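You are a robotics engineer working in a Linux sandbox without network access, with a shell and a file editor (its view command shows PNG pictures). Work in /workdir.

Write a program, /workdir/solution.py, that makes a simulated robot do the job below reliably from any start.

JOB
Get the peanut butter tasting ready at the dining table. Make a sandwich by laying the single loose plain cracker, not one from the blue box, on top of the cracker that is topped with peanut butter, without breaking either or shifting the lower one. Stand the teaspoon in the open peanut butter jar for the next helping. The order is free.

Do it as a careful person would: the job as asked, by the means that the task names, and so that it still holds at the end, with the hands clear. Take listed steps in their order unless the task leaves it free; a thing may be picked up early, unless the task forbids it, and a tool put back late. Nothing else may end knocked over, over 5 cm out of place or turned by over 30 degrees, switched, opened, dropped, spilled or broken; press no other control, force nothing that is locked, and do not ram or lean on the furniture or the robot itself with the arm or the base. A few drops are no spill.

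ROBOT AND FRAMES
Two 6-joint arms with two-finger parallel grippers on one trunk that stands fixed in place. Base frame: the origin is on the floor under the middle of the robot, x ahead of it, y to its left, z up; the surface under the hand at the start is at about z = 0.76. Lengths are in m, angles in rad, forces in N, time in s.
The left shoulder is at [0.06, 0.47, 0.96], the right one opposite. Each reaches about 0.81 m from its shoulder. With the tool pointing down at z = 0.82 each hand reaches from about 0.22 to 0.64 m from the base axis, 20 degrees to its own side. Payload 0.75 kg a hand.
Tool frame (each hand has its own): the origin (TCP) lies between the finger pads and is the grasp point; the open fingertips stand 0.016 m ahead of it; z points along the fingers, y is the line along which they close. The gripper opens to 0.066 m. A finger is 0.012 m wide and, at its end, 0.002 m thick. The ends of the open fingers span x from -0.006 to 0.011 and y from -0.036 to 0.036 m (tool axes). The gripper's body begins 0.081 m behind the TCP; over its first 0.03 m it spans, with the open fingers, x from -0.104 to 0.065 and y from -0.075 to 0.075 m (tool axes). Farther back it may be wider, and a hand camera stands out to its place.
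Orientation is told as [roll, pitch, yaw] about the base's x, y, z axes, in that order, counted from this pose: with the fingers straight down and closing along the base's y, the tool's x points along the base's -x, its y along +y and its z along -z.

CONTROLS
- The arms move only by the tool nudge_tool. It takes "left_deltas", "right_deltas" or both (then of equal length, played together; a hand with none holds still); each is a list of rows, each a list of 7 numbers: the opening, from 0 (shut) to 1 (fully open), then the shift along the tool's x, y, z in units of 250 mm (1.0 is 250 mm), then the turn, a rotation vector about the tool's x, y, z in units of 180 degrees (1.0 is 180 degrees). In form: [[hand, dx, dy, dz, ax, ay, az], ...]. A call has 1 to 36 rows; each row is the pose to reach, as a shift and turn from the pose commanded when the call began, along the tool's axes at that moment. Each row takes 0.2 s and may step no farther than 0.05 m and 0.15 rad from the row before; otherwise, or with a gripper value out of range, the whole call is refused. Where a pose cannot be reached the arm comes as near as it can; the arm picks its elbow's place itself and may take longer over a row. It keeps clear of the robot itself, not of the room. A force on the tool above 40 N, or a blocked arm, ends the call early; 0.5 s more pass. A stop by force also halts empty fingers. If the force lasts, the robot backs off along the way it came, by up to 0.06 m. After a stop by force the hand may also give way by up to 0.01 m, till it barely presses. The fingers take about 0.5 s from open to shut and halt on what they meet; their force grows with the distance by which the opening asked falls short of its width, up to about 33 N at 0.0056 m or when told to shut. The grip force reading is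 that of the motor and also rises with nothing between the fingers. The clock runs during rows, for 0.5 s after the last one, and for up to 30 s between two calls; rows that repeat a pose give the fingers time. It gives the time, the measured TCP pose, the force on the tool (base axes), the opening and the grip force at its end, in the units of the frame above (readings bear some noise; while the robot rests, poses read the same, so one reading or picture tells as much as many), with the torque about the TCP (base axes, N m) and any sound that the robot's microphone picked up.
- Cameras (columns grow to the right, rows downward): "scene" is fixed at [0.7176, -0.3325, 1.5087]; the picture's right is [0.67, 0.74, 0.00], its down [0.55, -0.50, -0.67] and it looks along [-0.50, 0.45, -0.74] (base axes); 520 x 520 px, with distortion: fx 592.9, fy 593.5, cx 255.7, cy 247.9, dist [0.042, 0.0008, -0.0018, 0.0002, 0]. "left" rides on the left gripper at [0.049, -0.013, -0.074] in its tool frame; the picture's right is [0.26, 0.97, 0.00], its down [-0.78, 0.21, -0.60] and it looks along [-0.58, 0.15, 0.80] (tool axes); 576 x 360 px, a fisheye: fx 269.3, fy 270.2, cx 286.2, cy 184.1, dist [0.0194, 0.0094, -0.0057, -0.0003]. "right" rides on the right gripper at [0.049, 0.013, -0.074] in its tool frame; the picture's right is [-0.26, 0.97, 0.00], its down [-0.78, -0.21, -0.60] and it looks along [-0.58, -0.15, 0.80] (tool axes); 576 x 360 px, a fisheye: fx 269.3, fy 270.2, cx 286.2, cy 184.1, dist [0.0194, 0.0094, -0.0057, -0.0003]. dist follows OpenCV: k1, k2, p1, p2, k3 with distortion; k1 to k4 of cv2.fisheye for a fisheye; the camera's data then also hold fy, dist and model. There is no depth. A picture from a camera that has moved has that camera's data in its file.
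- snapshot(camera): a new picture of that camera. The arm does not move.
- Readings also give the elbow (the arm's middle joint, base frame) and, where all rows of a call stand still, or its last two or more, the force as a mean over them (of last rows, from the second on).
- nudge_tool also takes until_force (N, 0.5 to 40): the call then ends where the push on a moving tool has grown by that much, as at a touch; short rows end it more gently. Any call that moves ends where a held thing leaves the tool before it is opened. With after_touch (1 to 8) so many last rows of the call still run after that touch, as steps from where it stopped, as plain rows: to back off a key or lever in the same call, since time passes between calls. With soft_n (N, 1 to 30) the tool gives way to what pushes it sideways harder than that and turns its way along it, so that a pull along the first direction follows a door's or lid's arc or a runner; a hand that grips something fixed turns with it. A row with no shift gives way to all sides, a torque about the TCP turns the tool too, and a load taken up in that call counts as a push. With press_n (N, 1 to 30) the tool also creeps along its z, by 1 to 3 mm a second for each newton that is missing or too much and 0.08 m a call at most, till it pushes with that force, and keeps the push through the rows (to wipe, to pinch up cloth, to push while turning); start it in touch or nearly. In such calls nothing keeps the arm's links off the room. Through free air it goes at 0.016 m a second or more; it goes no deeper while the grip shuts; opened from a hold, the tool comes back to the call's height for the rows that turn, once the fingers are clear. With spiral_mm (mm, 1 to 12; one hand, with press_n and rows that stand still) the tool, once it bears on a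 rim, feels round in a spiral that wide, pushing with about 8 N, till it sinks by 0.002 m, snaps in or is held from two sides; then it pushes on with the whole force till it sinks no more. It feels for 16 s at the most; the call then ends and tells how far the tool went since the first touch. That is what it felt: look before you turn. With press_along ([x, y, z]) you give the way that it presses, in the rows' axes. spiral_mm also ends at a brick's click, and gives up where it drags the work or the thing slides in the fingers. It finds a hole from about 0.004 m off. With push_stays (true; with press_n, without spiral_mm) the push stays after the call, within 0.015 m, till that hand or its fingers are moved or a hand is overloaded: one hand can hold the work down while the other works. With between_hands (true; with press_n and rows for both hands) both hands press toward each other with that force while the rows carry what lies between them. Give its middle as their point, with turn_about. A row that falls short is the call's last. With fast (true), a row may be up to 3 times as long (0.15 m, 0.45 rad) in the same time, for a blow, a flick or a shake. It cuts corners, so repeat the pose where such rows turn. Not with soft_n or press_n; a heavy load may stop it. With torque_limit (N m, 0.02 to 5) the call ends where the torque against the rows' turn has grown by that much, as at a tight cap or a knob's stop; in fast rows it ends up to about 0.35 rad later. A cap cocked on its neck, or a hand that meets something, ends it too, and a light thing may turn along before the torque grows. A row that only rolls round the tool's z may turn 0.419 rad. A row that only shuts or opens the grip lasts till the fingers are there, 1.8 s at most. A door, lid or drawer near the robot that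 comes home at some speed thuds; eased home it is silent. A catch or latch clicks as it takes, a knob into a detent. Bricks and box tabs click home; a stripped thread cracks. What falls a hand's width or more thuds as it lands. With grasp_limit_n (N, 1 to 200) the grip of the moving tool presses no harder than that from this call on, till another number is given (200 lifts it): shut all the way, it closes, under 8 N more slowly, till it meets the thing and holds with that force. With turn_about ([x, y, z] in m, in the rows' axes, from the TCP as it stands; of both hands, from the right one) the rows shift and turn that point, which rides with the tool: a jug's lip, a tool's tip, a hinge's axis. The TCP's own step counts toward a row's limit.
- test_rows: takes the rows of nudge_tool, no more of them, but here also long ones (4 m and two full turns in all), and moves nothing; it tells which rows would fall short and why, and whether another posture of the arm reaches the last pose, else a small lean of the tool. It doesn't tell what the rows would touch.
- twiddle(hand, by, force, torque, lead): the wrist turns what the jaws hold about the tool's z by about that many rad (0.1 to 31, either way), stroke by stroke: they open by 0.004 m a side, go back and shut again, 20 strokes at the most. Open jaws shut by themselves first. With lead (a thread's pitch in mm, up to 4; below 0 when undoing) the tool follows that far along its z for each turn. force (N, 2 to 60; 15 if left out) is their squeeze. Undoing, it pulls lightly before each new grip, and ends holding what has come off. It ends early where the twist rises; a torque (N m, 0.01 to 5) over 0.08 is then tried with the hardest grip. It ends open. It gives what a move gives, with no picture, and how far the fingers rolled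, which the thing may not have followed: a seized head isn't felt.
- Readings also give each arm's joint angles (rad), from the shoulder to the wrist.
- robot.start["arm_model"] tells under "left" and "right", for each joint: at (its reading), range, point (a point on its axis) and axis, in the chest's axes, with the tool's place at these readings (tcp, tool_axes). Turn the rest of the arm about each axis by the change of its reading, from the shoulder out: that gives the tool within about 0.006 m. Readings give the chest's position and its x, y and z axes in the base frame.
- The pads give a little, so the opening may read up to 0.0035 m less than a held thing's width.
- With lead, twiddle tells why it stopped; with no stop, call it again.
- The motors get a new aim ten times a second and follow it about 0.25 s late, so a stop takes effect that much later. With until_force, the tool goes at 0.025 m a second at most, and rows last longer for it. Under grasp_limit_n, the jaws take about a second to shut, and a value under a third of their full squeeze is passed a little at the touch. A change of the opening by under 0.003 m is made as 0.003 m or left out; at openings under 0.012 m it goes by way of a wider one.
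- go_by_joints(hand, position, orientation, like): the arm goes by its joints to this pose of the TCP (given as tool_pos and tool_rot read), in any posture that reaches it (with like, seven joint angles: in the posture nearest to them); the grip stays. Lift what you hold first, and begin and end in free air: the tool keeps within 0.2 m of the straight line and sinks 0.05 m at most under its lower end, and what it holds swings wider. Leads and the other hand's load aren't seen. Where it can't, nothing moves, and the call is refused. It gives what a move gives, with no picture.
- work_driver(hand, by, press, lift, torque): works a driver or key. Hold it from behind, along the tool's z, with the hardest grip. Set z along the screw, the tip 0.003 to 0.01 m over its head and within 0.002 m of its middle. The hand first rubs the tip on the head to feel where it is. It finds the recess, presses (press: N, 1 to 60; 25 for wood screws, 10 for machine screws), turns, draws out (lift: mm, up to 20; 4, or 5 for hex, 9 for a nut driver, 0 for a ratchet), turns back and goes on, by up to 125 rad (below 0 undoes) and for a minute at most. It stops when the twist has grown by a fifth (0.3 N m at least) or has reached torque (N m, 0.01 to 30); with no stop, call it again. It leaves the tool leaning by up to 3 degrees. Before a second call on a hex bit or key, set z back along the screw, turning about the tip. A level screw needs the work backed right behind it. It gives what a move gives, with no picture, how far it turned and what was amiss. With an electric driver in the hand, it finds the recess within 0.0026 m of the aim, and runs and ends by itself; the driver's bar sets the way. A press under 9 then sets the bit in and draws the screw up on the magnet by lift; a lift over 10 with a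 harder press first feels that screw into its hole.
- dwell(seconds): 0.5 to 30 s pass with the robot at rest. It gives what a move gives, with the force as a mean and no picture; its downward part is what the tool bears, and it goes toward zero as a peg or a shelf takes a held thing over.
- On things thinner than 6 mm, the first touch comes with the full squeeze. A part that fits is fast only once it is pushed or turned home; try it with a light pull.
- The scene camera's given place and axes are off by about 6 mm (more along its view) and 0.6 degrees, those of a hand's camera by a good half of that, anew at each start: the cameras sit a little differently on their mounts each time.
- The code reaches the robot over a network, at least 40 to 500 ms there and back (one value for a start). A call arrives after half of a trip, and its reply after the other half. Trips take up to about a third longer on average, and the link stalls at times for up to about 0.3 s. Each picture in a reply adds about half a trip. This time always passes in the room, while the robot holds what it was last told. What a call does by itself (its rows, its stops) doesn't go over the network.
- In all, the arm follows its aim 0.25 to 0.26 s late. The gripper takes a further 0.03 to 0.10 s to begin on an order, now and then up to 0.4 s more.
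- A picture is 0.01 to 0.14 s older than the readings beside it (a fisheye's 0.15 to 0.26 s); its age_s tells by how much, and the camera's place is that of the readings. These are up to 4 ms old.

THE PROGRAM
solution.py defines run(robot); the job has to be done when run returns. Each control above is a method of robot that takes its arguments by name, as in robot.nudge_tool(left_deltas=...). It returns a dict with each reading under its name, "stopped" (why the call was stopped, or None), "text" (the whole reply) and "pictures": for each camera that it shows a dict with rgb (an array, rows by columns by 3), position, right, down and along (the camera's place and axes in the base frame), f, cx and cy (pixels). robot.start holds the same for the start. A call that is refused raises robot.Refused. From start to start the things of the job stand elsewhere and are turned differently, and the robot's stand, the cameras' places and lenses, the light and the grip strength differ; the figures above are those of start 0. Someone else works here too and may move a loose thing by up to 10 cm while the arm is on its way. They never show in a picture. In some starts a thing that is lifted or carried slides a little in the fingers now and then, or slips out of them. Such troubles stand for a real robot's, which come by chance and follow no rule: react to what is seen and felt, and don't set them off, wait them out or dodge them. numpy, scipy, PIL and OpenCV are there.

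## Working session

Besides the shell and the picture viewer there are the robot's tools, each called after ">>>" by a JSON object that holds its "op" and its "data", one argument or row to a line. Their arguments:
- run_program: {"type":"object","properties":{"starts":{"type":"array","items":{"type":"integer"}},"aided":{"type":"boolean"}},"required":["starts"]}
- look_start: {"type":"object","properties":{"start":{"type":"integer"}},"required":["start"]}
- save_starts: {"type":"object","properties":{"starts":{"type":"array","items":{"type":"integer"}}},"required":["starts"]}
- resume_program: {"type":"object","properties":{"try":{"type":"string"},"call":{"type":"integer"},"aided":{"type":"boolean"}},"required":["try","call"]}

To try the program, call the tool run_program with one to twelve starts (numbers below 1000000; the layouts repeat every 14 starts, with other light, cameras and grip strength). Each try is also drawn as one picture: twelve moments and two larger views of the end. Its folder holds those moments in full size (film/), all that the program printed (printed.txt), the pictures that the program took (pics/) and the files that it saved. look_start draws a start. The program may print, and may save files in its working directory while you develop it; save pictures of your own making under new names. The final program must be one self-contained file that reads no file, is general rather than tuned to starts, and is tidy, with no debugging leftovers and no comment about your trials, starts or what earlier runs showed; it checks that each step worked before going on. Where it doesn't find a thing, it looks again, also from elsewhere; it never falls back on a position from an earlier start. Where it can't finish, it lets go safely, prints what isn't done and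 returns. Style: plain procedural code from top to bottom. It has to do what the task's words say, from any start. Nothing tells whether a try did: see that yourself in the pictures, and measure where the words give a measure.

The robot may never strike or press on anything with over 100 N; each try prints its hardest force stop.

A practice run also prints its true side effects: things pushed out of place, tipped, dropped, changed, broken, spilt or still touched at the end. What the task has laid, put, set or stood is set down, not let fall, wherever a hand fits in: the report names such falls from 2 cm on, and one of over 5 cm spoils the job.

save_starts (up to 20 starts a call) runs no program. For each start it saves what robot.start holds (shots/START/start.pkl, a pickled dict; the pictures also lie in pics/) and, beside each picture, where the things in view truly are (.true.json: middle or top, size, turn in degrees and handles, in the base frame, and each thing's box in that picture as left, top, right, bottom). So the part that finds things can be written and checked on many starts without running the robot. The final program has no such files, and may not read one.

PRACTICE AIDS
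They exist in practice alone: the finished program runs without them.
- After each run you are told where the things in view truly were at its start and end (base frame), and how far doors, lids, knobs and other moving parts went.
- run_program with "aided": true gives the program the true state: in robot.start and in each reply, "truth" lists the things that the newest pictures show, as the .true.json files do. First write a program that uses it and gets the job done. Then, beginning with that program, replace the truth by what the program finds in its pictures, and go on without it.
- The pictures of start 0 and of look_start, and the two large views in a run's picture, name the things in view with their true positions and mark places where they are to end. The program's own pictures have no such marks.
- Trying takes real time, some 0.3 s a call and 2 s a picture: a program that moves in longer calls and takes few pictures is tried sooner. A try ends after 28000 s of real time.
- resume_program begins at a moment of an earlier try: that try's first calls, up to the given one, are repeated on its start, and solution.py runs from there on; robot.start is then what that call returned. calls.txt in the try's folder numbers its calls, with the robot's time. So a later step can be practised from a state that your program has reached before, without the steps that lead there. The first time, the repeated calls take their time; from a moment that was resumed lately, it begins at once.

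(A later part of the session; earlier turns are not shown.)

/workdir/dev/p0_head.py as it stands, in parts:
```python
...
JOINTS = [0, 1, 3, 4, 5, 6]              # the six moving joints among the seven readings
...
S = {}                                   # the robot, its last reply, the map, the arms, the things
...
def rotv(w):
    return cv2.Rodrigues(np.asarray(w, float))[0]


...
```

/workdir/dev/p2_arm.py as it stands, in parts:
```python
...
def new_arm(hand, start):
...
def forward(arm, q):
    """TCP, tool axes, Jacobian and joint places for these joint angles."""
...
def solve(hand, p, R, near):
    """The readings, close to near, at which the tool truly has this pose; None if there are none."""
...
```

View /workdir/pics/a.png

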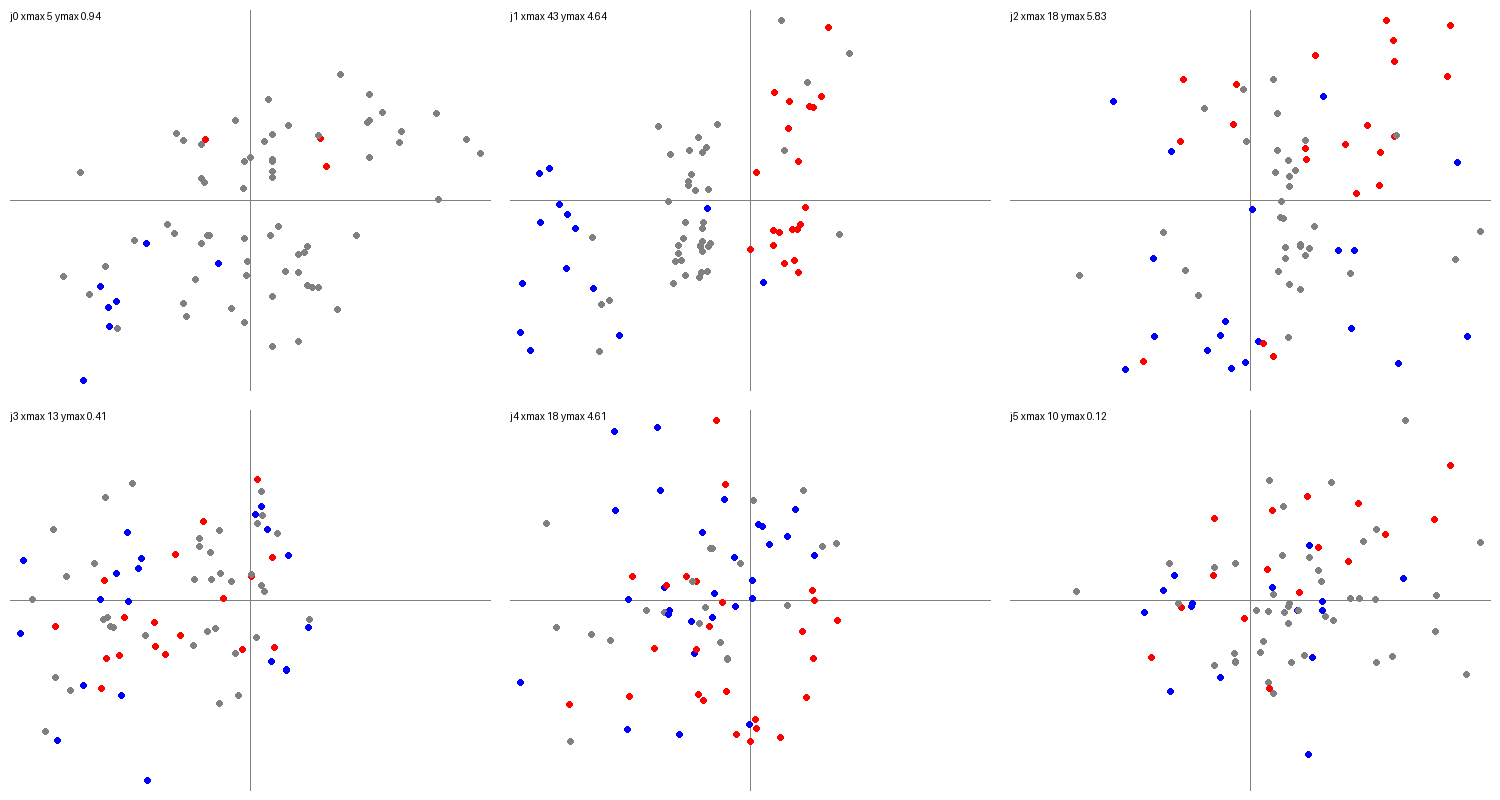

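```bash
cd /workdir/dev; cat > a14.py <<'E'
exec(open('p0_head.py').read()); exec(open('p1_map.py').read()); exec(open('p2_arm.py').read())
import pickle,sys
np.set_printoptions(precision=1, suppress=True, linewidth=200)
def rpy(r): return Rotation.from_euler('xyz',r).as_matrix()@np.diag([-1.,1,-1])
for hyp in ('cmd','meas','meas_t'):
 rows=[]
 for d in ('006','007'):
  L=pickle.load(open(f'../runs/{d}_start0/log.pkl','rb')); h='right'
  arm=new_arm(h,L[0][2]); S[h]=arm; aim=arm['at'].copy(); qp=aim; last=L[0][2]
  for k,(n,kw,r) in enumerate(L):
    if n!='nudge_tool' or h+'_deltas' not in kw: continue
    row=np.array(kw[h+'_deltas'][-1]); p,R=forward(arm,aim)[:2]; Rm=rpy(last[h+'_tool_rot'])
    A=R if hyp=='cmd' else Rm; B=Rm if hyp=='meas' else R
    aim=solve(h,p+A@row[1:4]*.25,rotv(B@row[4:]*np.pi)@R,aim); q=np.array(r[h+'_joint angles'])[JOINTS]
    rows.append(np.r_[(aim-q)*1000,(q-qp)*1000]); qp=q; last=r
 rows=np.array(rows); print(hyp)
 for j in range(6):
    u=rows[rows[:,6+j]>2.5,j]; d=rows[rows[:,6+j]<-2.5,j]; print('  ',j,f'up {u.mean():.1f}+-{u.std():.1f} ({len(u)})  down {d.mean():.1f}+-{d.std():.1f} ({len(d)})')
E
python3 a14.py
```

```text
cmd
   0 up 0.8+-1.2 (3)  down -2.5+-1.1 (8)
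   1 up 7.6+-3.6 (21)  down -31.3+-12.8 (14)
   2 up 5.4+-6.7 (22)  down 1.2+-8.2 (19)
   3 up -3.8+-3.6 (19)  down -4.3+-5.1 (20)
   4 up -1.8+-5.0 (26)  down -3.9+-5.0 (29)
   5 up 2.4+-3.9 (17)  down 0.2+-3.4 (15)
meas
   0 up 0.3+-1.2 (3)  down -3.1+-1.5 (8)
   1 up 3.1+-4.0 (21)  down -36.2+-13.8 (14)
   2 up 14.3+-8.6 (22)  down 11.9+-10.3 (19)
   3 up -3.6+-3.4 (19)  down -4.1+-4.9 (20)
   4 up -6.2+-6.3 (26)  down -8.7+-5.8 (29)
   5 up 1.7+-4.1 (17)  down -0.5+-3.2 (15)
meas_t
   0 up 0.3+-1.2 (3)  down -3.1+-1.4 (8)
   1 up 3.1+-4.0 (21)  down -36.2+-13.8 (14)
   2 up 14.3+-8.6 (22)  down 11.9+-10.2 (19)
   3 up -3.6+-3.6 (19)  down -4.1+-5.1 (20)
   4 up -6.2+-6.3 (26)  down -8.7+-5.8 (29)
   5 up 1.5+-4.2 (17)  down -0.7+-3.2 (15)
```

```bash
cd /workdir; ls; ls dev; ls runs; cat dev/p0_head.py dev/p1_map.py
```

```text
dev
pics
runs
shots
solution.py
start0
summ.py
a1.py
a10.py
a11.py
a12.py
a13.py
a14.py
a2.py
a3.py
a4.py
a5.py
a6.py
a7.py
a8.py
a9.py
base.py
cal.pkl
det.py
det2.py
devwrap.py
e1.py
e2.py
e3.py
geo.py
loc.py
mont.py
p0_head.py
p1_map.py
p2_arm.py
002_start0
005_start0
006_start0
007_start0
import cv2
import numpy as np
from scipy.ndimage import map_coordinates
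from scipy.optimize import least_squares, minimize
from scipy.spatial.transform import Rotation

TABLE = 0.76
UP = np.array([0.0, 0.0, 1.0])
HANDS = ("left", "right")
JOINTS = [0, 1, 3, 4, 5, 6]              # the six moving joints among the seven readings
FULL_OPEN = 0.066
TIP = np.array([0.0035, 0.0, 0.016])     # middle of the fingertips in the tool frame

S = {}                                   # the robot, its last reply, the map, the arms, the things


# ---------------------------------------------------------------- geometry

def rotv(w):
    return cv2.Rodrigues(np.asarray(w, float))[0]


def vrot(R):
    return Rotation.from_matrix(R).as_rotvec()


def tidy_rotation(M):
    return Rotation.from_matrix(M).as_matrix()


def heading(yaw):
    return np.array([np.cos(yaw), np.sin(yaw), 0.0])


def tool_axes(yaw, lean=0.0):
    """Fingers down with the camera looking toward yaw; lean swings the fingers that way."""
    return rotv(yaw * UP) @ rotv([0, -lean, 0]) @ np.diag([-1.0, 1.0, -1.0])


def camera_of(picture):
    axes = np.array([picture["right"], picture["down"], picture["along"]]).T
    return dict(p=np.array(picture["position"], float), R=tidy_rotation(axes),
                f=np.array([picture["f"], picture["fy"]]), c=np.array([picture["cx"], picture["cy"]]),
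                dist=np.array(picture["dist"]), fisheye=picture["model"] == "fisheye",
                rgb=picture["rgb"].astype(np.float32))


def shifted(cam, x):
    return dict(cam, p=cam["p"] + x[:3], R=rotv(x[3:]) @ cam["R"])


def project(cam, points):
    X = (np.asarray(points, float) - cam["p"]) @ cam["R"]
    k = cam["dist"]
    if cam["fisheye"]:
        r = np.hypot(X[..., 0], X[..., 1]) + 1e-12
        t = np.arctan2(r, X[..., 2])
        t2 = np.minimum(t, 1.4) ** 2
        xy = X[..., :2] * (t * (1 + t2 * (k[0] + t2 * (k[1] + t2 * (k[2] + t2 * k[3])))) / r)[..., None]
    else:
        z = np.maximum(X[..., 2], 1e-3)
        x, y = X[..., 0] / z, X[..., 1] / z
        r2 = np.minimum(x * x + y * y, 2.0)
        g = 1 + r2 * (k[0] + r2 * (k[1] + r2 * k[4]))
        xy = np.stack([x * g + 2 * k[2] * x * y + k[3] * (r2 + 2 * x * x),
                       y * g + 2 * k[3] * x * y + k[2] * (r2 + 2 * y * y)], -1)
    return xy * cam["f"] + cam["c"]


def in_picture(cam, uv):
    rows, cols = cam["rgb"].shape[:2]
    inside = (uv[..., 0] > 1) & (uv[..., 0] < cols - 2) & (uv[..., 1] > 1) & (uv[..., 1] < rows - 2)
    if cam["fisheye"]:
        inside &= np.linalg.norm((uv - cam["c"]) / cam["f"], axis=-1) < 1.08
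    return inside


def rays_to(cam, points):
    d = points - cam["p"]
    return d / np.linalg.norm(d, axis=1, keepdims=True) @ cam["R"]


def top_view(cam, win, z, image=None):
    """The picture as seen from straight above on the level z: rows along x, columns along y."""
    x0, y0, nx, ny, res = win
    X, Y = np.meshgrid(x0 + res * np.arange(nx), y0 + res * np.arange(ny), indexing="ij")
    uv = project(cam, np.stack([X, Y, np.full_like(X, z)], -1)).astype(np.float32)
    image = cam["rgb"] if image is None else image
    view = cv2.remap(image, uv[..., 0], uv[..., 1], cv2.INTER_LINEAR, borderMode=cv2.BORDER_REPLICATE)
    return view, in_picture(cam, uv)


def sample(image, uv):
    return map_coordinates(image, [uv[..., 1], uv[..., 0]], order=1, mode="nearest")


def blur(image, sigma):
    return cv2.GaussianBlur(image, (0, 0), sigma)


def disc(radius):
    return cv2.getStructuringElement(cv2.MORPH_ELLIPSE, (2 * radius + 1, 2 * radius + 1))


def ramp(value, low, high):
    return np.clip((value - low) / (high - low), 0, 1)


# ---------------------------------------------------------------- where a camera truly is
# The joint readings are some degrees off, so every hand picture is matched with a map of the
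# print on the table, which is made from the first pictures.

MAP = (0.05, -0.75, 640, 1000, 0.0015)
PATCH = 14


def print_view(cam):
    view, seen = top_view(cam, MAP, TABLE)
    grey = np.log(0.6 * view[..., 2] + 0.4 * view[..., 1] + 25)
    return (blur(grey, 0.8) - blur(grey, 3.5)) * seen, seen, view


def map_points(cells):
    return np.c_[MAP[0] + MAP[4] * cells[:, 0], MAP[1] + MAP[4] * cells[:, 1], np.full(len(cells), TABLE)]


def add_marks(marks, cam):
    """The marks, and with them the spots on the cloth that this picture shows beyond them."""
    detail, seen, view = print_view(cam)
    light = view.mean(2)
    cloth = ((light > 0.45 * np.percentile(light[seen], 85)) & seen).astype(np.uint8)
    cloth = cv2.erode(cv2.morphologyEx(cloth, cv2.MORPH_CLOSE, disc(11)) * seen, disc(15))
    corner = blur(cv2.cornerMinEigenVal(detail, 9), 3) * cloth
    peaks = np.argwhere((corner == cv2.dilate(corner, disc(10))) & (corner > 0.01 * corner.max()))
    marks = list(marks)
    for (i, j), point in zip(peaks, map_points(peaks)):
        steep = cam["p"][2] - TABLE > 0.45 * np.linalg.norm(point - cam["p"])
        inside = min(i, j, MAP[2] - i, MAP[3] - j) > 60
        if steep and inside and all(np.hypot(i - a, j - b) > 11 for a, b, _ in marks):
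            marks.append((i, j, detail[i - PATCH:i + PATCH + 1, j - PATCH:j + PATCH + 1].copy()))
    return marks


def match_marks(marks, cam, reach, least):
    """Table points of the marks that are found, the camera's rays to them, and their likeness."""
    detail, seen, _ = print_view(cam)
    found, span = [], PATCH + reach
    for i, j, patch in marks:
        if not seen[i, j]:
            continue
        s = cv2.matchTemplate(detail[i - span:i + span + 1, j - span:j + span + 1], patch, cv2.TM_CCOEFF_NORMED)
        a, b = np.array(np.unravel_index(np.argmax(s[1:-1, 1:-1]), (2 * reach - 1,) * 2)) + 1
        if s[a, b] > least:
            fine = [np.clip((hi - lo) / (4 * s[a, b] - 2 * hi - 2 * lo + 1e-9), -1, 1)
                    for lo, hi in ((s[a - 1, b], s[a + 1, b]), (s[a, b - 1], s[a, b + 1]))]
            found.append([i, j, i + a + fine[0] - reach, j + b + fine[1] - reach, s[a, b]])
    found = np.array(found).reshape(-1, 5)
    return map_points(found[:, :2]), rays_to(cam, map_points(found[:, 2:4])), found[:, 4]


def mark_errors(cam, points, rays):
    """How far the rays land from their marks, in units of what is to be expected."""
    d = rays @ cam["R"].T
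    height = cam["p"][2] - TABLE
    length = height / np.maximum(-d[:, 2:], 0.05)
    return (cam["p"] + d * length - points)[:, :2] / (0.0004 + 0.0012 * length ** 2 / height)


def locate(marks, cam, doubt):
    """The shift and turn, with the covariance doubt beforehand, that fit a picture to the map."""
    weight = np.linalg.inv(np.linalg.cholesky(doubt))
    rng = np.random.default_rng(0)
    x = np.zeros(6)

    def fit(use, start):
        return least_squares(lambda v: np.r_[mark_errors(shifted(cam, v), points[use], rays[use]).ravel(), weight @ v],
                             start, method="lm", x_scale=np.sqrt(np.diag(doubt)))

    def misses(v):
        return np.linalg.norm(mark_errors(shifted(cam, v), points, rays), axis=1)

    first = 36 if np.trace(doubt[3:, 3:]) > 0.002 else 14
    for reach, least, limit, draws in ((first, 0.5, 5.0, 40), (7, 0.6, 3.0, 12), (4, 0.65, 2.5, 8)):
        points, rays, like = match_marks(marks, shifted(cam, x), reach, least)
        if len(points) < 4:
            return None
        odds = like ** 6 / np.sum(like ** 6)
        trials = [fit(rng.choice(len(points), 3, False, odds), x).x for _ in range(draws)]
        x = min(trials, key=lambda v: np.sum(np.minimum(misses(v) / limit, 1) ** 2) + 0.1 * np.sum((weight @ v) ** 2))
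        for _ in range(2):
            good = misses(x) < limit
            if good.sum() < 4:
                return None
            result = fit(good, x)
            x = result.x
    return dict(x=x, doubt=np.linalg.inv(result.jac.T @ result.jac), points=points[good], rays=rays[good])


def true_scene_camera(scene, hand_cams):
    """The scene camera, its tilt corrected by what the hand cameras see of the same table."""
    marks = add_marks([], scene)
    spread = np.array([0.007] * 3 + [0.045] * 3)
    fits = [(cam, locate(marks, cam, np.diag(2 * spread ** 2))) for cam in hand_cams]
    fits = [(cam, fit, rays_to(scene, fit["points"])) for cam, fit in fits if fit]
    spreads = np.r_[[0.007] * 6, np.tile(spread, len(fits))]

    def residuals(x):
        moved, parts = shifted(scene, x[:6]), [x / spreads]
        for k, (cam, fit, rays) in enumerate(fits, 1):
            d = rays @ moved["R"].T
            points = moved["p"] + d * (TABLE - moved["p"][2]) / d[:, 2:]
            e = mark_errors(shifted(cam, x[6 * k:6 * k + 6]), points, fit["rays"])
            parts.append((2 * e / (1 + np.sum(e * e, 1, keepdims=True) / 0.36) ** 0.35).ravel())
        return np.concatenate(parts)

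    start = np.concatenate([np.zeros(6)] + [fit["x"] for _, fit, _ in fits])
    return shifted(scene, least_squares(residuals, start, x_scale=spreads, method="lm").x[:6])


def mount_of(hand, picture):
    """The hand camera's pose in the tool frame, fitted to the outlines of the open fingertips."""
    side = 1 if hand == "right" else -1
    axes = [[-0.2562 * side, 0.9666, 0], [-0.7755, -0.2055 * side, -0.5969], [-0.577, -0.153 * side, 0.8023]]
    cam = dict(camera_of(picture), p=np.array([0.0486, 0.0129 * side, -0.0738]), R=tidy_rotation(np.array(axes).T))
    points, along = [], []
    for s in (-1, 1):
        corners = np.array([[0.0123, s * 0.0438, -0.004], [0.0089, s * 0.033, 0.016],
                            [-0.0015, s * 0.033, 0.016], [-0.0051, s * 0.033, -0.004]])
        for a, b in zip(corners, corners[1:]):
            points += [a + t * (b - a) for t in np.linspace(0.15, 0.85, 8)]
            along += [0.01 * s * (b - a)] * 8
    points, along = np.array(points), np.array(along)

    def contrast(offsets, grey, gap):
        uv = project(cam, points - offsets)
        t = project(cam, points + along - offsets) - uv
        out = gap * t[..., ::-1] * [-1, 1] / np.linalg.norm(t, axis=-1, keepdims=True)
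        return (sample(grey, uv + out) - sample(grey, uv - out)).mean(-1)

    grey = cam["rgb"].mean(2)
    steps = np.arange(-12, 13) * 0.001
    grid = np.stack(np.meshgrid(steps, steps, steps[::2]), -1).reshape(-1, 1, 3)
    offset = grid[np.argmax(contrast(grid, blur(np.sqrt(grey), 1.5), 3.0)), 0]
    sharp = blur(grey, 0.8)
    offset = minimize(lambda o: -contrast(o, sharp, 1.2), offset, method="Nelder-Mead",
                      options=dict(initial_simplex=offset + 0.0007 * np.r_[np.zeros((1, 3)), np.eye(3)], xatol=2e-5)).x
    return cam["p"] + offset, cam["R"]
```

```bash
cd /workdir; cat dev/p2_arm.py dev/det2.py dev/devwrap.py dev/e3.py
```

```text
# ---------------------------------------------------------------- the arms

def new_arm(hand, start):
    model = start["arm_model"][hand]
    chest = np.array(start["chest position"])
    axis = np.array(model["axis"])[JOINTS]
    at = np.array(model["at"])[JOINTS]
    return dict(at=at, limits=np.array(model["range"])[JOINTS], point=np.array(model["point"])[JOINTS] + chest,
                axis=axis / np.linalg.norm(axis, axis=1, keepdims=True), tcp=np.array(model["tcp"]) + chest,
                R=tidy_rotation(np.array(model["tool_axes"]).T), mount=mount_of(hand, start["pictures"][hand]),
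                aim=at.copy(), opening=1.0, lead=FIRST_LEAD.copy(), seen_at=at.copy(),
                error=np.zeros(9), doubt=np.diag(np.array([0.02] * 3 + [0.04] * 3 + [0.006] * 3) ** 2))


def forward(arm, q):
    """TCP, tool axes, Jacobian and joint places for these joint angles."""
    R, t, axes, places = np.eye(3), np.zeros(3), [], []
    for axis, point, turn in zip(arm["axis"], arm["point"], q - arm["at"]):
        axes.append(R @ axis)
        places.append(R @ point + t)
        R = R @ rotv(axis * turn)
        t = places[-1] - R @ point
    p, axes, places = R @ arm["tcp"] + t, np.array(axes), np.array(places)
    return p, R @ arm["R"], np.r_[np.cross(axes, p - places).T, axes.T], places


def true_pose(hand, q=None):
    """Where the tool truly is at these readings, the present ones if none are given."""
    arm = S[hand]
    p, R = forward(arm, (joints(hand) if q is None else q) + arm["error"][:6])[:2]
    return p + arm["error"][6:], R


def solve(hand, p, R, near):
    """The readings, close to near, at which the tool truly has this pose; None if there are none."""
    arm = S[hand]
    q = near + arm["error"][:6]
    for _ in range(40):
        now, axes, J, _ = forward(arm, q)
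        miss = np.r_[p - arm["error"][6:] - now, vrot(R @ axes.T)]
        if np.abs(miss).max() < 2e-5:
            q = q - arm["error"][:6]
            return q if np.all((q > arm["limits"][:, 0] + 0.06) & (q < arm["limits"][:, 1] - 0.06)) else None
        step = J.T @ np.linalg.solve(J @ J.T + 1e-5 * np.eye(6), miss)
        q = q + step * min(1.0, 0.4 / np.abs(step).max())
    return None


def joints(hand):
    return np.array(S["reply"][hand + "_joint angles"])[JOINTS]


def hand_camera(hand, picture):
    """The picture with its camera's true pose. The arm's errors are learnt from it on the way."""
    arm, q = S[hand], joints(hand)
    moved = np.abs(q - arm["seen_at"]).max()
    arm["doubt"] = arm["doubt"] + np.diag(np.r_[[0.001 + 0.004 * min(moved, 1)] * 6, [0.0002 + 0.001 * min(moved, 1)] * 3] ** 2)
    arm["seen_at"] = q

    def expected():
        p, R = true_pose(hand)
        return dict(camera_of(picture), p=p + R @ arm["mount"][0], R=R @ arm["mount"][1])

    cam = expected()
    p, _, J, _ = forward(arm, q + arm["error"][:6])
    J[:3] += np.cross(J[3:].T, cam["p"] - p).T
    J = np.c_[J, np.eye(6)[:, :3]]
    before = J @ arm["doubt"] @ J.T
    fit = locate(S["marks"], cam, before)
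    if fit:
        gain = arm["doubt"] @ J.T @ np.linalg.inv(before)
        arm["error"] = arm["error"] + gain @ fit["x"]
        arm["doubt"] = arm["doubt"] + gain @ (fit["doubt"] - before) @ gain.T
        dbg("   seen", hand, len(fit["points"]), fit["x"][:3] * 1000, np.degrees(fit["x"][3:]), "err", arm["error"] * 1000)
    else:
        dbg("   NOT located", hand)
    return dict(expected(), located=fit is not None)


def look(name):
    picture = S["robot"].snapshot(camera=name)["pictures"][name]
    return dict(S["scene"], rgb=picture["rgb"].astype(np.float32)) if name == "scene" else hand_camera(name, picture)


# A joint with friction stops short of its aim. Row 0 is how far beyond the goal to aim when the
# joint turns down, row 1 when it turns up. The values are learnt from every move.
FIRST_LEAD = np.array([[-0.003, -0.024, -0.003, -0.007, -0.006, -0.005], [0.003, 0.008, 0.007, 0.007, 0.005, 0.005]])


def play(hand, aims, **options):
    """Send the joint aims as rows, one aim to a row."""
    arm = S[hand]
    for first in range(0, len(aims), 36):
        p0, R0 = forward(arm, arm["aim"])[:2]
        rows = []
        for aim in aims[first:first + 36]:
            p, R = forward(arm, aim)[:2]
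            rows.append([float(v) for v in (arm["opening"], *(R0.T @ (p - p0) / 0.25), *(vrot(R0.T @ R) / np.pi))])
        S["reply"] = S["robot"].nudge_tool(**{hand + "_deltas": rows}, **options)
        arm["aim"] = aim.copy()
        if S["reply"]["stopped"]:
            dbg("   STOPPED", S["reply"]["stopped"])
            arm["aim"] = joints(hand)
            return False
    return True


def follow(hand, path, speed=0.12, **options):
    """Go through the joint postures of the path at about this speed, leading each joint."""
    arm = S[hand]
    aims, before, way = [arm["aim"]], joints(hand), np.zeros(6)
    lead = arm["aim"] - before
    for q in path:
        turning = np.abs(q - before) > 0.0012
        way = np.where(turning, np.sign(q - before), way)
        lead = np.where(turning, np.where(way > 0, arm["lead"][1], arm["lead"][0]), np.where(way == 0, arm["lead"].mean(0), lead))
        a, b = forward(arm, before), forward(arm, q)
        last = aims[-1]
        rows = max(np.linalg.norm(b[0] - a[0]) / (0.2 * speed), np.linalg.norm(vrot(a[1].T @ b[1])) / min(speed, 0.1),
                   np.abs(q + lead - last).max() / 0.09, np.abs(q + lead - last).sum() / 0.14)
        aims += list(np.linspace(last, q + lead, int(rows) + 2)[1:])
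        before = q
    start = joints(hand)
    if not play(hand, aims[1:] + aims[-1:], **options):
        return False
    q = joints(hand)
    for j in np.nonzero(way)[0]:
        side, lag = int(way[j] > 0), arm["aim"][j] - q[j]
        if (q[j] - start[j]) * way[j] > 0.001 or (path[-1][j] - q[j]) * way[j] > 0:
            arm["lead"][side, j] = np.clip(0.3 * arm["lead"][side, j] + 0.7 * lag, *(FIRST_LEAD[side, j] + np.array([-0.015, 0.015])))
    return True


def rest(hand):
    """Aim at where the arm is, so that it neither creeps on nor presses."""
    arm = S[hand]
    goal = joints(hand) + arm["lead"].mean(0)
    play(hand, list(np.linspace(arm["aim"], goal, int(np.abs(goal - arm["aim"]).sum() / 0.12) + 2)[1:]))


def settle(hand, p, R, within=0.001, tries=5):
    """Small corrections till the tool truly has this pose. Gives what is left of the distance."""
    for _ in range(tries + 1):
        now, axes = true_pose(hand)
        off, turn = np.linalg.norm(now - p), np.linalg.norm(vrot(axes.T @ R))
        dbg("   settle", (now - p) * 1000, np.degrees(vrot(axes @ R.T)), S["reply"][hand + "_contact_force"])
        q = solve(hand, p, R, joints(hand))
        if (off < within and turn < 8 * within) or q is None or _ == tries:
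            break
        follow(hand, [q], speed=0.05)
    rest(hand)
    return off


def line(hand, p, R, start=None):
    """Joint postures along the straight line to this pose; None if it cannot be followed."""
    q = joints(hand) if start is None else start
    p0, R0 = true_pose(hand, q)
    turn = vrot(R0.T @ R)
    steps = int(max(np.linalg.norm(p - p0) / 0.015, np.linalg.norm(turn) / 0.09)) + 1
    path = []
    for t in np.arange(1, steps + 1) / steps:
        nxt = solve(hand, p0 + t * (p - p0), R0 @ rotv(t * turn), q)
        if nxt is None or np.abs(nxt - q).max() > 0.45:
            return None
        path.append(nxt)
        q = nxt
    return path


def set_grip(hand, width, rows=4, **options):
    """Open or shut the fingers where the hand is. Gives the opening that they reach."""
    S[hand]["opening"] = float(np.clip(width / FULL_OPEN, 0, 1))
    play(hand, [S[hand]["aim"]] * rows, **options)
    return S["reply"][hand + "_opening"]


def set_up(robot):
    S.clear()
    S.update(robot=robot, reply=robot.start)
    pictures = robot.start["pictures"]
    for hand in HANDS:
        S[hand] = new_arm(hand, robot.start)
    S["scene"] = true_scene_camera(camera_of(pictures["scene"]), [camera_of(pictures[hand]) for hand in HANDS])
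    S["marks"] = add_marks([], S["scene"])
    cams = [hand_camera(hand, pictures[hand]) for hand in HANDS]
    for cam in cams:
        if cam["located"]:
            S["marks"] = add_marks(S["marks"], cam)
    return [S["scene"]] + cams


AREA=(0.14,0.74,-0.52,0.40)
def window(near,reach,res):
    x0,x1,y0,y1=AREA if near is None else (near[0]-reach,near[0]+reach,near[1]-reach,near[1]+reach)
    return x0,y0,int((x1-x0)/res),int((y1-y0)/res),res
def stencil(half,res,yaw):
    n=int(half/res); X,Y=np.meshgrid(np.arange(-n,n+1)*res,np.arange(-n,n+1)*res,indexing='ij')
    return X*np.cos(yaw)+Y*np.sin(yaw),Y*np.cos(yaw)-X*np.sin(yaw)
def correlate(f,k): return cv2.filter2D(f.astype(np.float32),-1,k.astype(np.float32),borderType=cv2.BORDER_CONSTANT)
def mean_over(f,mask): return correlate(f,mask/mask.sum())
HOLES=0.0088*np.array([(i,j) for i in range(-2,3) for j in range(-2,3) if (i+j)%2==0])
def best_turn(score,yaws,win):
    best=(-9,)
    for yaw in yaws:
        s=score(yaw); i,j=np.unravel_index(np.argmax(s),s.shape)
        if s[i,j]>best[0]: best=(float(s[i,j]),win[0]+i*win[4],win[1]+j*win[4],yaw)
    return best
def find_plain(cam,near=None,reach=0.15,z=TABLE+0.004):
    win=window(near,reach,0.001); v,ok=top_view(cam,win,z)
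    g=np.log(v[...,1:].mean(2)+30); f=(blur(g,3.0)-blur(g,1.0))*ok
    f=f/np.sqrt(blur(f*f,5)+0.004**2)
    def score(yaw):
        U,V=stencil(0.033,win[4],yaw); inside=(np.abs(U)<0.0225)&(np.abs(V)<0.0225)
        k=sum(np.exp(-((U-a)**2+(V-b)**2)/(2*0.0017**2)) for a,b in HOLES)
        k=(k-k[inside].mean())*inside
        return correlate(f,k/np.linalg.norm(k))/np.sqrt(np.maximum(correlate(f*f,inside),0)+100)
    return best_turn(score,np.radians(np.arange(0,90,5)),win)
def cloth_relative(v,ok,res):
    """Colours as shares of the bare cloth's colour around them."""
    small=cv2.resize(v*ok[...,None],None,fx=res/0.004,fy=res/0.004,interpolation=cv2.INTER_AREA)
    med=cv2.medianBlur(cv2.morphologyEx(small,cv2.MORPH_CLOSE,disc(11)).astype(np.uint8),9).astype(np.float32)
    return (v+5)/(cv2.resize(med,v.shape[1::-1])+5)
def find_topped(cam,near=None,reach=0.15,dbg=False):
    win=window(near,reach,0.001); v,ok=top_view(cam,win,TABLE+0.004); v=blur(v,0.7)
    rel=cloth_relative(v,ok,win[4]); 
    yellow=np.log(rel[...,:2].mean(2)/rel[...,2]); red=np.log(rel[...,0]/rel[...,1])
    butter=ramp(yellow,0.25,0.40)*ramp(red,0.03,0.12)*ok
    pale=ramp(yellow,0.03,0.10)*(1-ramp(yellow,0.28,0.42))*ramp(rel[...,0],0.70,0.85)*ok
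    if dbg: return v,butter,pale
    U,V=stencil(0.03,win[4],0); r=np.hypot(U,V)
    core=ramp(mean_over(butter,r<0.013),0.5,0.95)*(1-ramp(mean_over(butter,(r>0.026)&(r<0.03)),0.35,0.7))
    def score(yaw):
        U,V=stencil(0.048,win[4],yaw); m=np.maximum(np.abs(U),np.abs(V))
        return core*(mean_over(pale,(m<0.026)&(np.hypot(U,V)>0.023))-mean_over(pale,(m>0.028)&(m<0.033)))
    return best_turn(score,np.radians(np.arange(0,90,5)),win)
def spoon_shape(U,V,grow=0.0):
    bowl=((U-0.046)/(0.024+grow))**2+(V/(0.0145+grow))**2<1
    handle=(U>-0.07-grow)&(U<0.022)&(np.abs(V)<np.interp(U,(-0.06,0.01),(0.0042,0.0025))+grow)
    return bowl,handle
def find_spoon(cam,near=None,reach=0.2,dbg=False):
    win=window(near,reach,0.002); v,ok=top_view(cam,win,TABLE+0.007,blur(cam['rgb'].astype(np.float32),0.5))
    g=v.max(2); back=cv2.morphologyEx(g,cv2.MORPH_CLOSE,disc(10)); white=np.percentile(back[ok],90)
    dark=ramp(1-(g+5)/(back+5),0.1,0.55)*ramp(back,0.25*white,0.4*white)*ok
    other=np.maximum(dark,1-ramp(back,0.3*white,0.55*white)*ok)
    def score(yaw):
        U,V=stencil(0.084,win[4],yaw); bowl,handle=spoon_shape(U,V)
        b1,h1=spoon_shape(U,V,0.004); b2,h2=spoon_shape(U,V,0.009); halo=(b2|h2)&~(b1|h1)
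        pairs=[(bowl&(V>0.006),halo&(U>0.025)&(V>0)),(bowl&(V<-0.006),halo&(U>0.025)&(V<0)),
               (bowl&(U>0.055),halo&(U>0.066)),(handle&(U<-0.05),halo&(U<-0.066)),
               (handle&(U>-0.02),halo&(np.abs(U)<0.02)),(handle&(U<-0.02),halo&(U<-0.02))]
        parts=[np.maximum(mean_over(dark,a)-mean_over(other,b),0.01) for a,b in pairs]
        return np.prod(parts,0)**(1/6)
    return best_turn(score,np.radians(np.arange(0,360,5)),win)
def jar_score(cam,win):
    """How much like the jar's outline each place looks from this camera: 1 fully, 0 not or unseen."""
    v=blur(cam['rgb'].astype(np.float32),0.7); t,ok=top_view(cam,window(None,0,0.004),TABLE,v)
    lum=t.mean(2)[ok]; cloth=np.median(t[ok][lum>np.percentile(lum,70)],0)
    rel=(v+5)/(cloth+5); warm=np.log(rel[...,0]/rel[...,2])
    brown=ramp(warm,0.15,0.45)*(1-ramp(rel[...,2],0.55,0.75))*ramp(np.log(rel[...,1]/rel[...,2]),-0.05,0.08)
    U,V=stencil(0.05,win[4],0); r=np.hypot(U,V); away=np.arctan2(V,U)
    X,Y=np.meshgrid(win[0]+win[4]*np.arange(win[2]),win[1]+win[4]*np.arange(win[3]),indexing='ij')
    levels=[top_view(cam,win,TABLE+h,brown) for h in (0.005,0.03,0.055,0.075)]
    views=[a*ok for a,ok in levels]
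    body=np.prod([np.maximum(mean_over(a,r<0.033),0) for a in views],0)**0.25
    return body,views
def find_jar(cams,near=None,reach=0.2):
    win=window(near,reach,0.002)
    s=sum(jar_score(c,win)[0]**2 for c in cams)
    return best_turn(lambda yaw:s,[0],win)


import pickle, time
np.set_printoptions(precision=1, suppress=True, linewidth=200)
LOG = []
def dbg(*a): print(f"[{S['reply']['clock']:.0f}]", *a)
def truth(name):
    for k, kw, r in LOG[::-1]:
        for x in r.get('truth') or []:
            if x['name'] == name: return x
def tr(*names):
    for n in names:
        x = truth(n); dbg('TRUTH', n, {k: v for k, v in x.items() if k not in ('name', 'size', 'box')} if x else None)
class Proxy:
    def __init__(s, robot): s._r = robot; s.start = robot.start; s.Refused = robot.Refused; LOG.append(('start', {}, robot.start))
    def __getattr__(s, n):
        f = getattr(s._r, n)
        def g(**kw):
            r = f(**kw); LOG.append((n, kw, r))
            if 'sound' in r['text'] or 'hear' in r['text']: print('SOUND', [l for l in r['text'].split('\n') if 'sound' in l or 'hear' in l])
            return r
        return g
_run = run
def run(robot):
    try: _run(Proxy(robot))
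    finally: pickle.dump(LOG, open('log.pkl', 'wb'))
def goto(h,p,R,speed=0.12,within=0.0015):
    follow(h,line(h,p,R),speed); return settle(h,p,R,within,3)
def run(robot):
    cams=set_up(robot)
    pl=find_plain(cams[0]); tp=find_topped(cams[0])
    goto('left',np.array([0.25,0.35,1.08]),tool_axes(0),within=0.02)
    h='right'
    for z in (0.06,0.02,0.02,0.02):
        yaw=(pl[3]+np.pi/4)%(np.pi/2)-np.pi/4; R=tool_axes(yaw)
        goto(h,np.array([pl[1],pl[2],TABLE+z])-R@TIP,R)
        c=look(h); old=pl; pl=find_plain(c,pl[1:3],0.15); dbg(np.array(pl)*1000)
        if z<0.03 and np.hypot(old[1]-pl[1],old[2]-pl[2])<0.003: break
    goto(h,np.array([pl[1],pl[2],TABLE+0.001])-R@TIP,R,speed=0.03)
    c=look(h); dbg(np.array(find_plain(c,pl[1:3],0.06))*1000,(true_pose(h)[0]+R@TIP)*1000); tr('plain cracker')
    dbg(set_grip(h,0,rows=2,grasp_limit_n=4),S['reply'][h+'_grip_force']); look(h); tr('plain cracker')
    goto(h,np.array([pl[1],pl[2],TABLE+0.035])-R@TIP,R,speed=0.05); look(h); tr('plain cracker'); dbg(S['reply'][h+'_opening'],S['reply'][h+'_grip_force'],(true_pose(h)[0]+R@TIP)*1000)
    yaw=(tp[3]+np.pi/4)%(np.pi/2)-np.pi/4; R=tool_axes(yaw)
    goto(h,np.array([tp[1],tp[2],TABLE+0.035])-R@TIP,R); look(h); look('scene'); tr('plain cracker','topped cracker')
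    for z in (0.018,0.014,0.011,0.008,0.005,0.002):
        p=np.array([tp[1],tp[2],TABLE+z])-R@TIP
        follow(h,line(h,p,R),0.02); dbg(z,(true_pose(h)[0]+R@TIP)*1000,S['reply'][h+'_contact_force'],S['reply'][h+'_opening']); look(h); tr('plain cracker','topped cracker'); dbg(truth('peanut butter dollop')['top_z'])
    rest(h); set_grip(h,0.066)
    goto(h,np.array([tp[1],tp[2],TABLE+0.08])-R@TIP,R,speed=0.05); look(h); tr('plain cracker','topped cracker','peanut butter dollop'); print('\n'*5+' '*1500)
```

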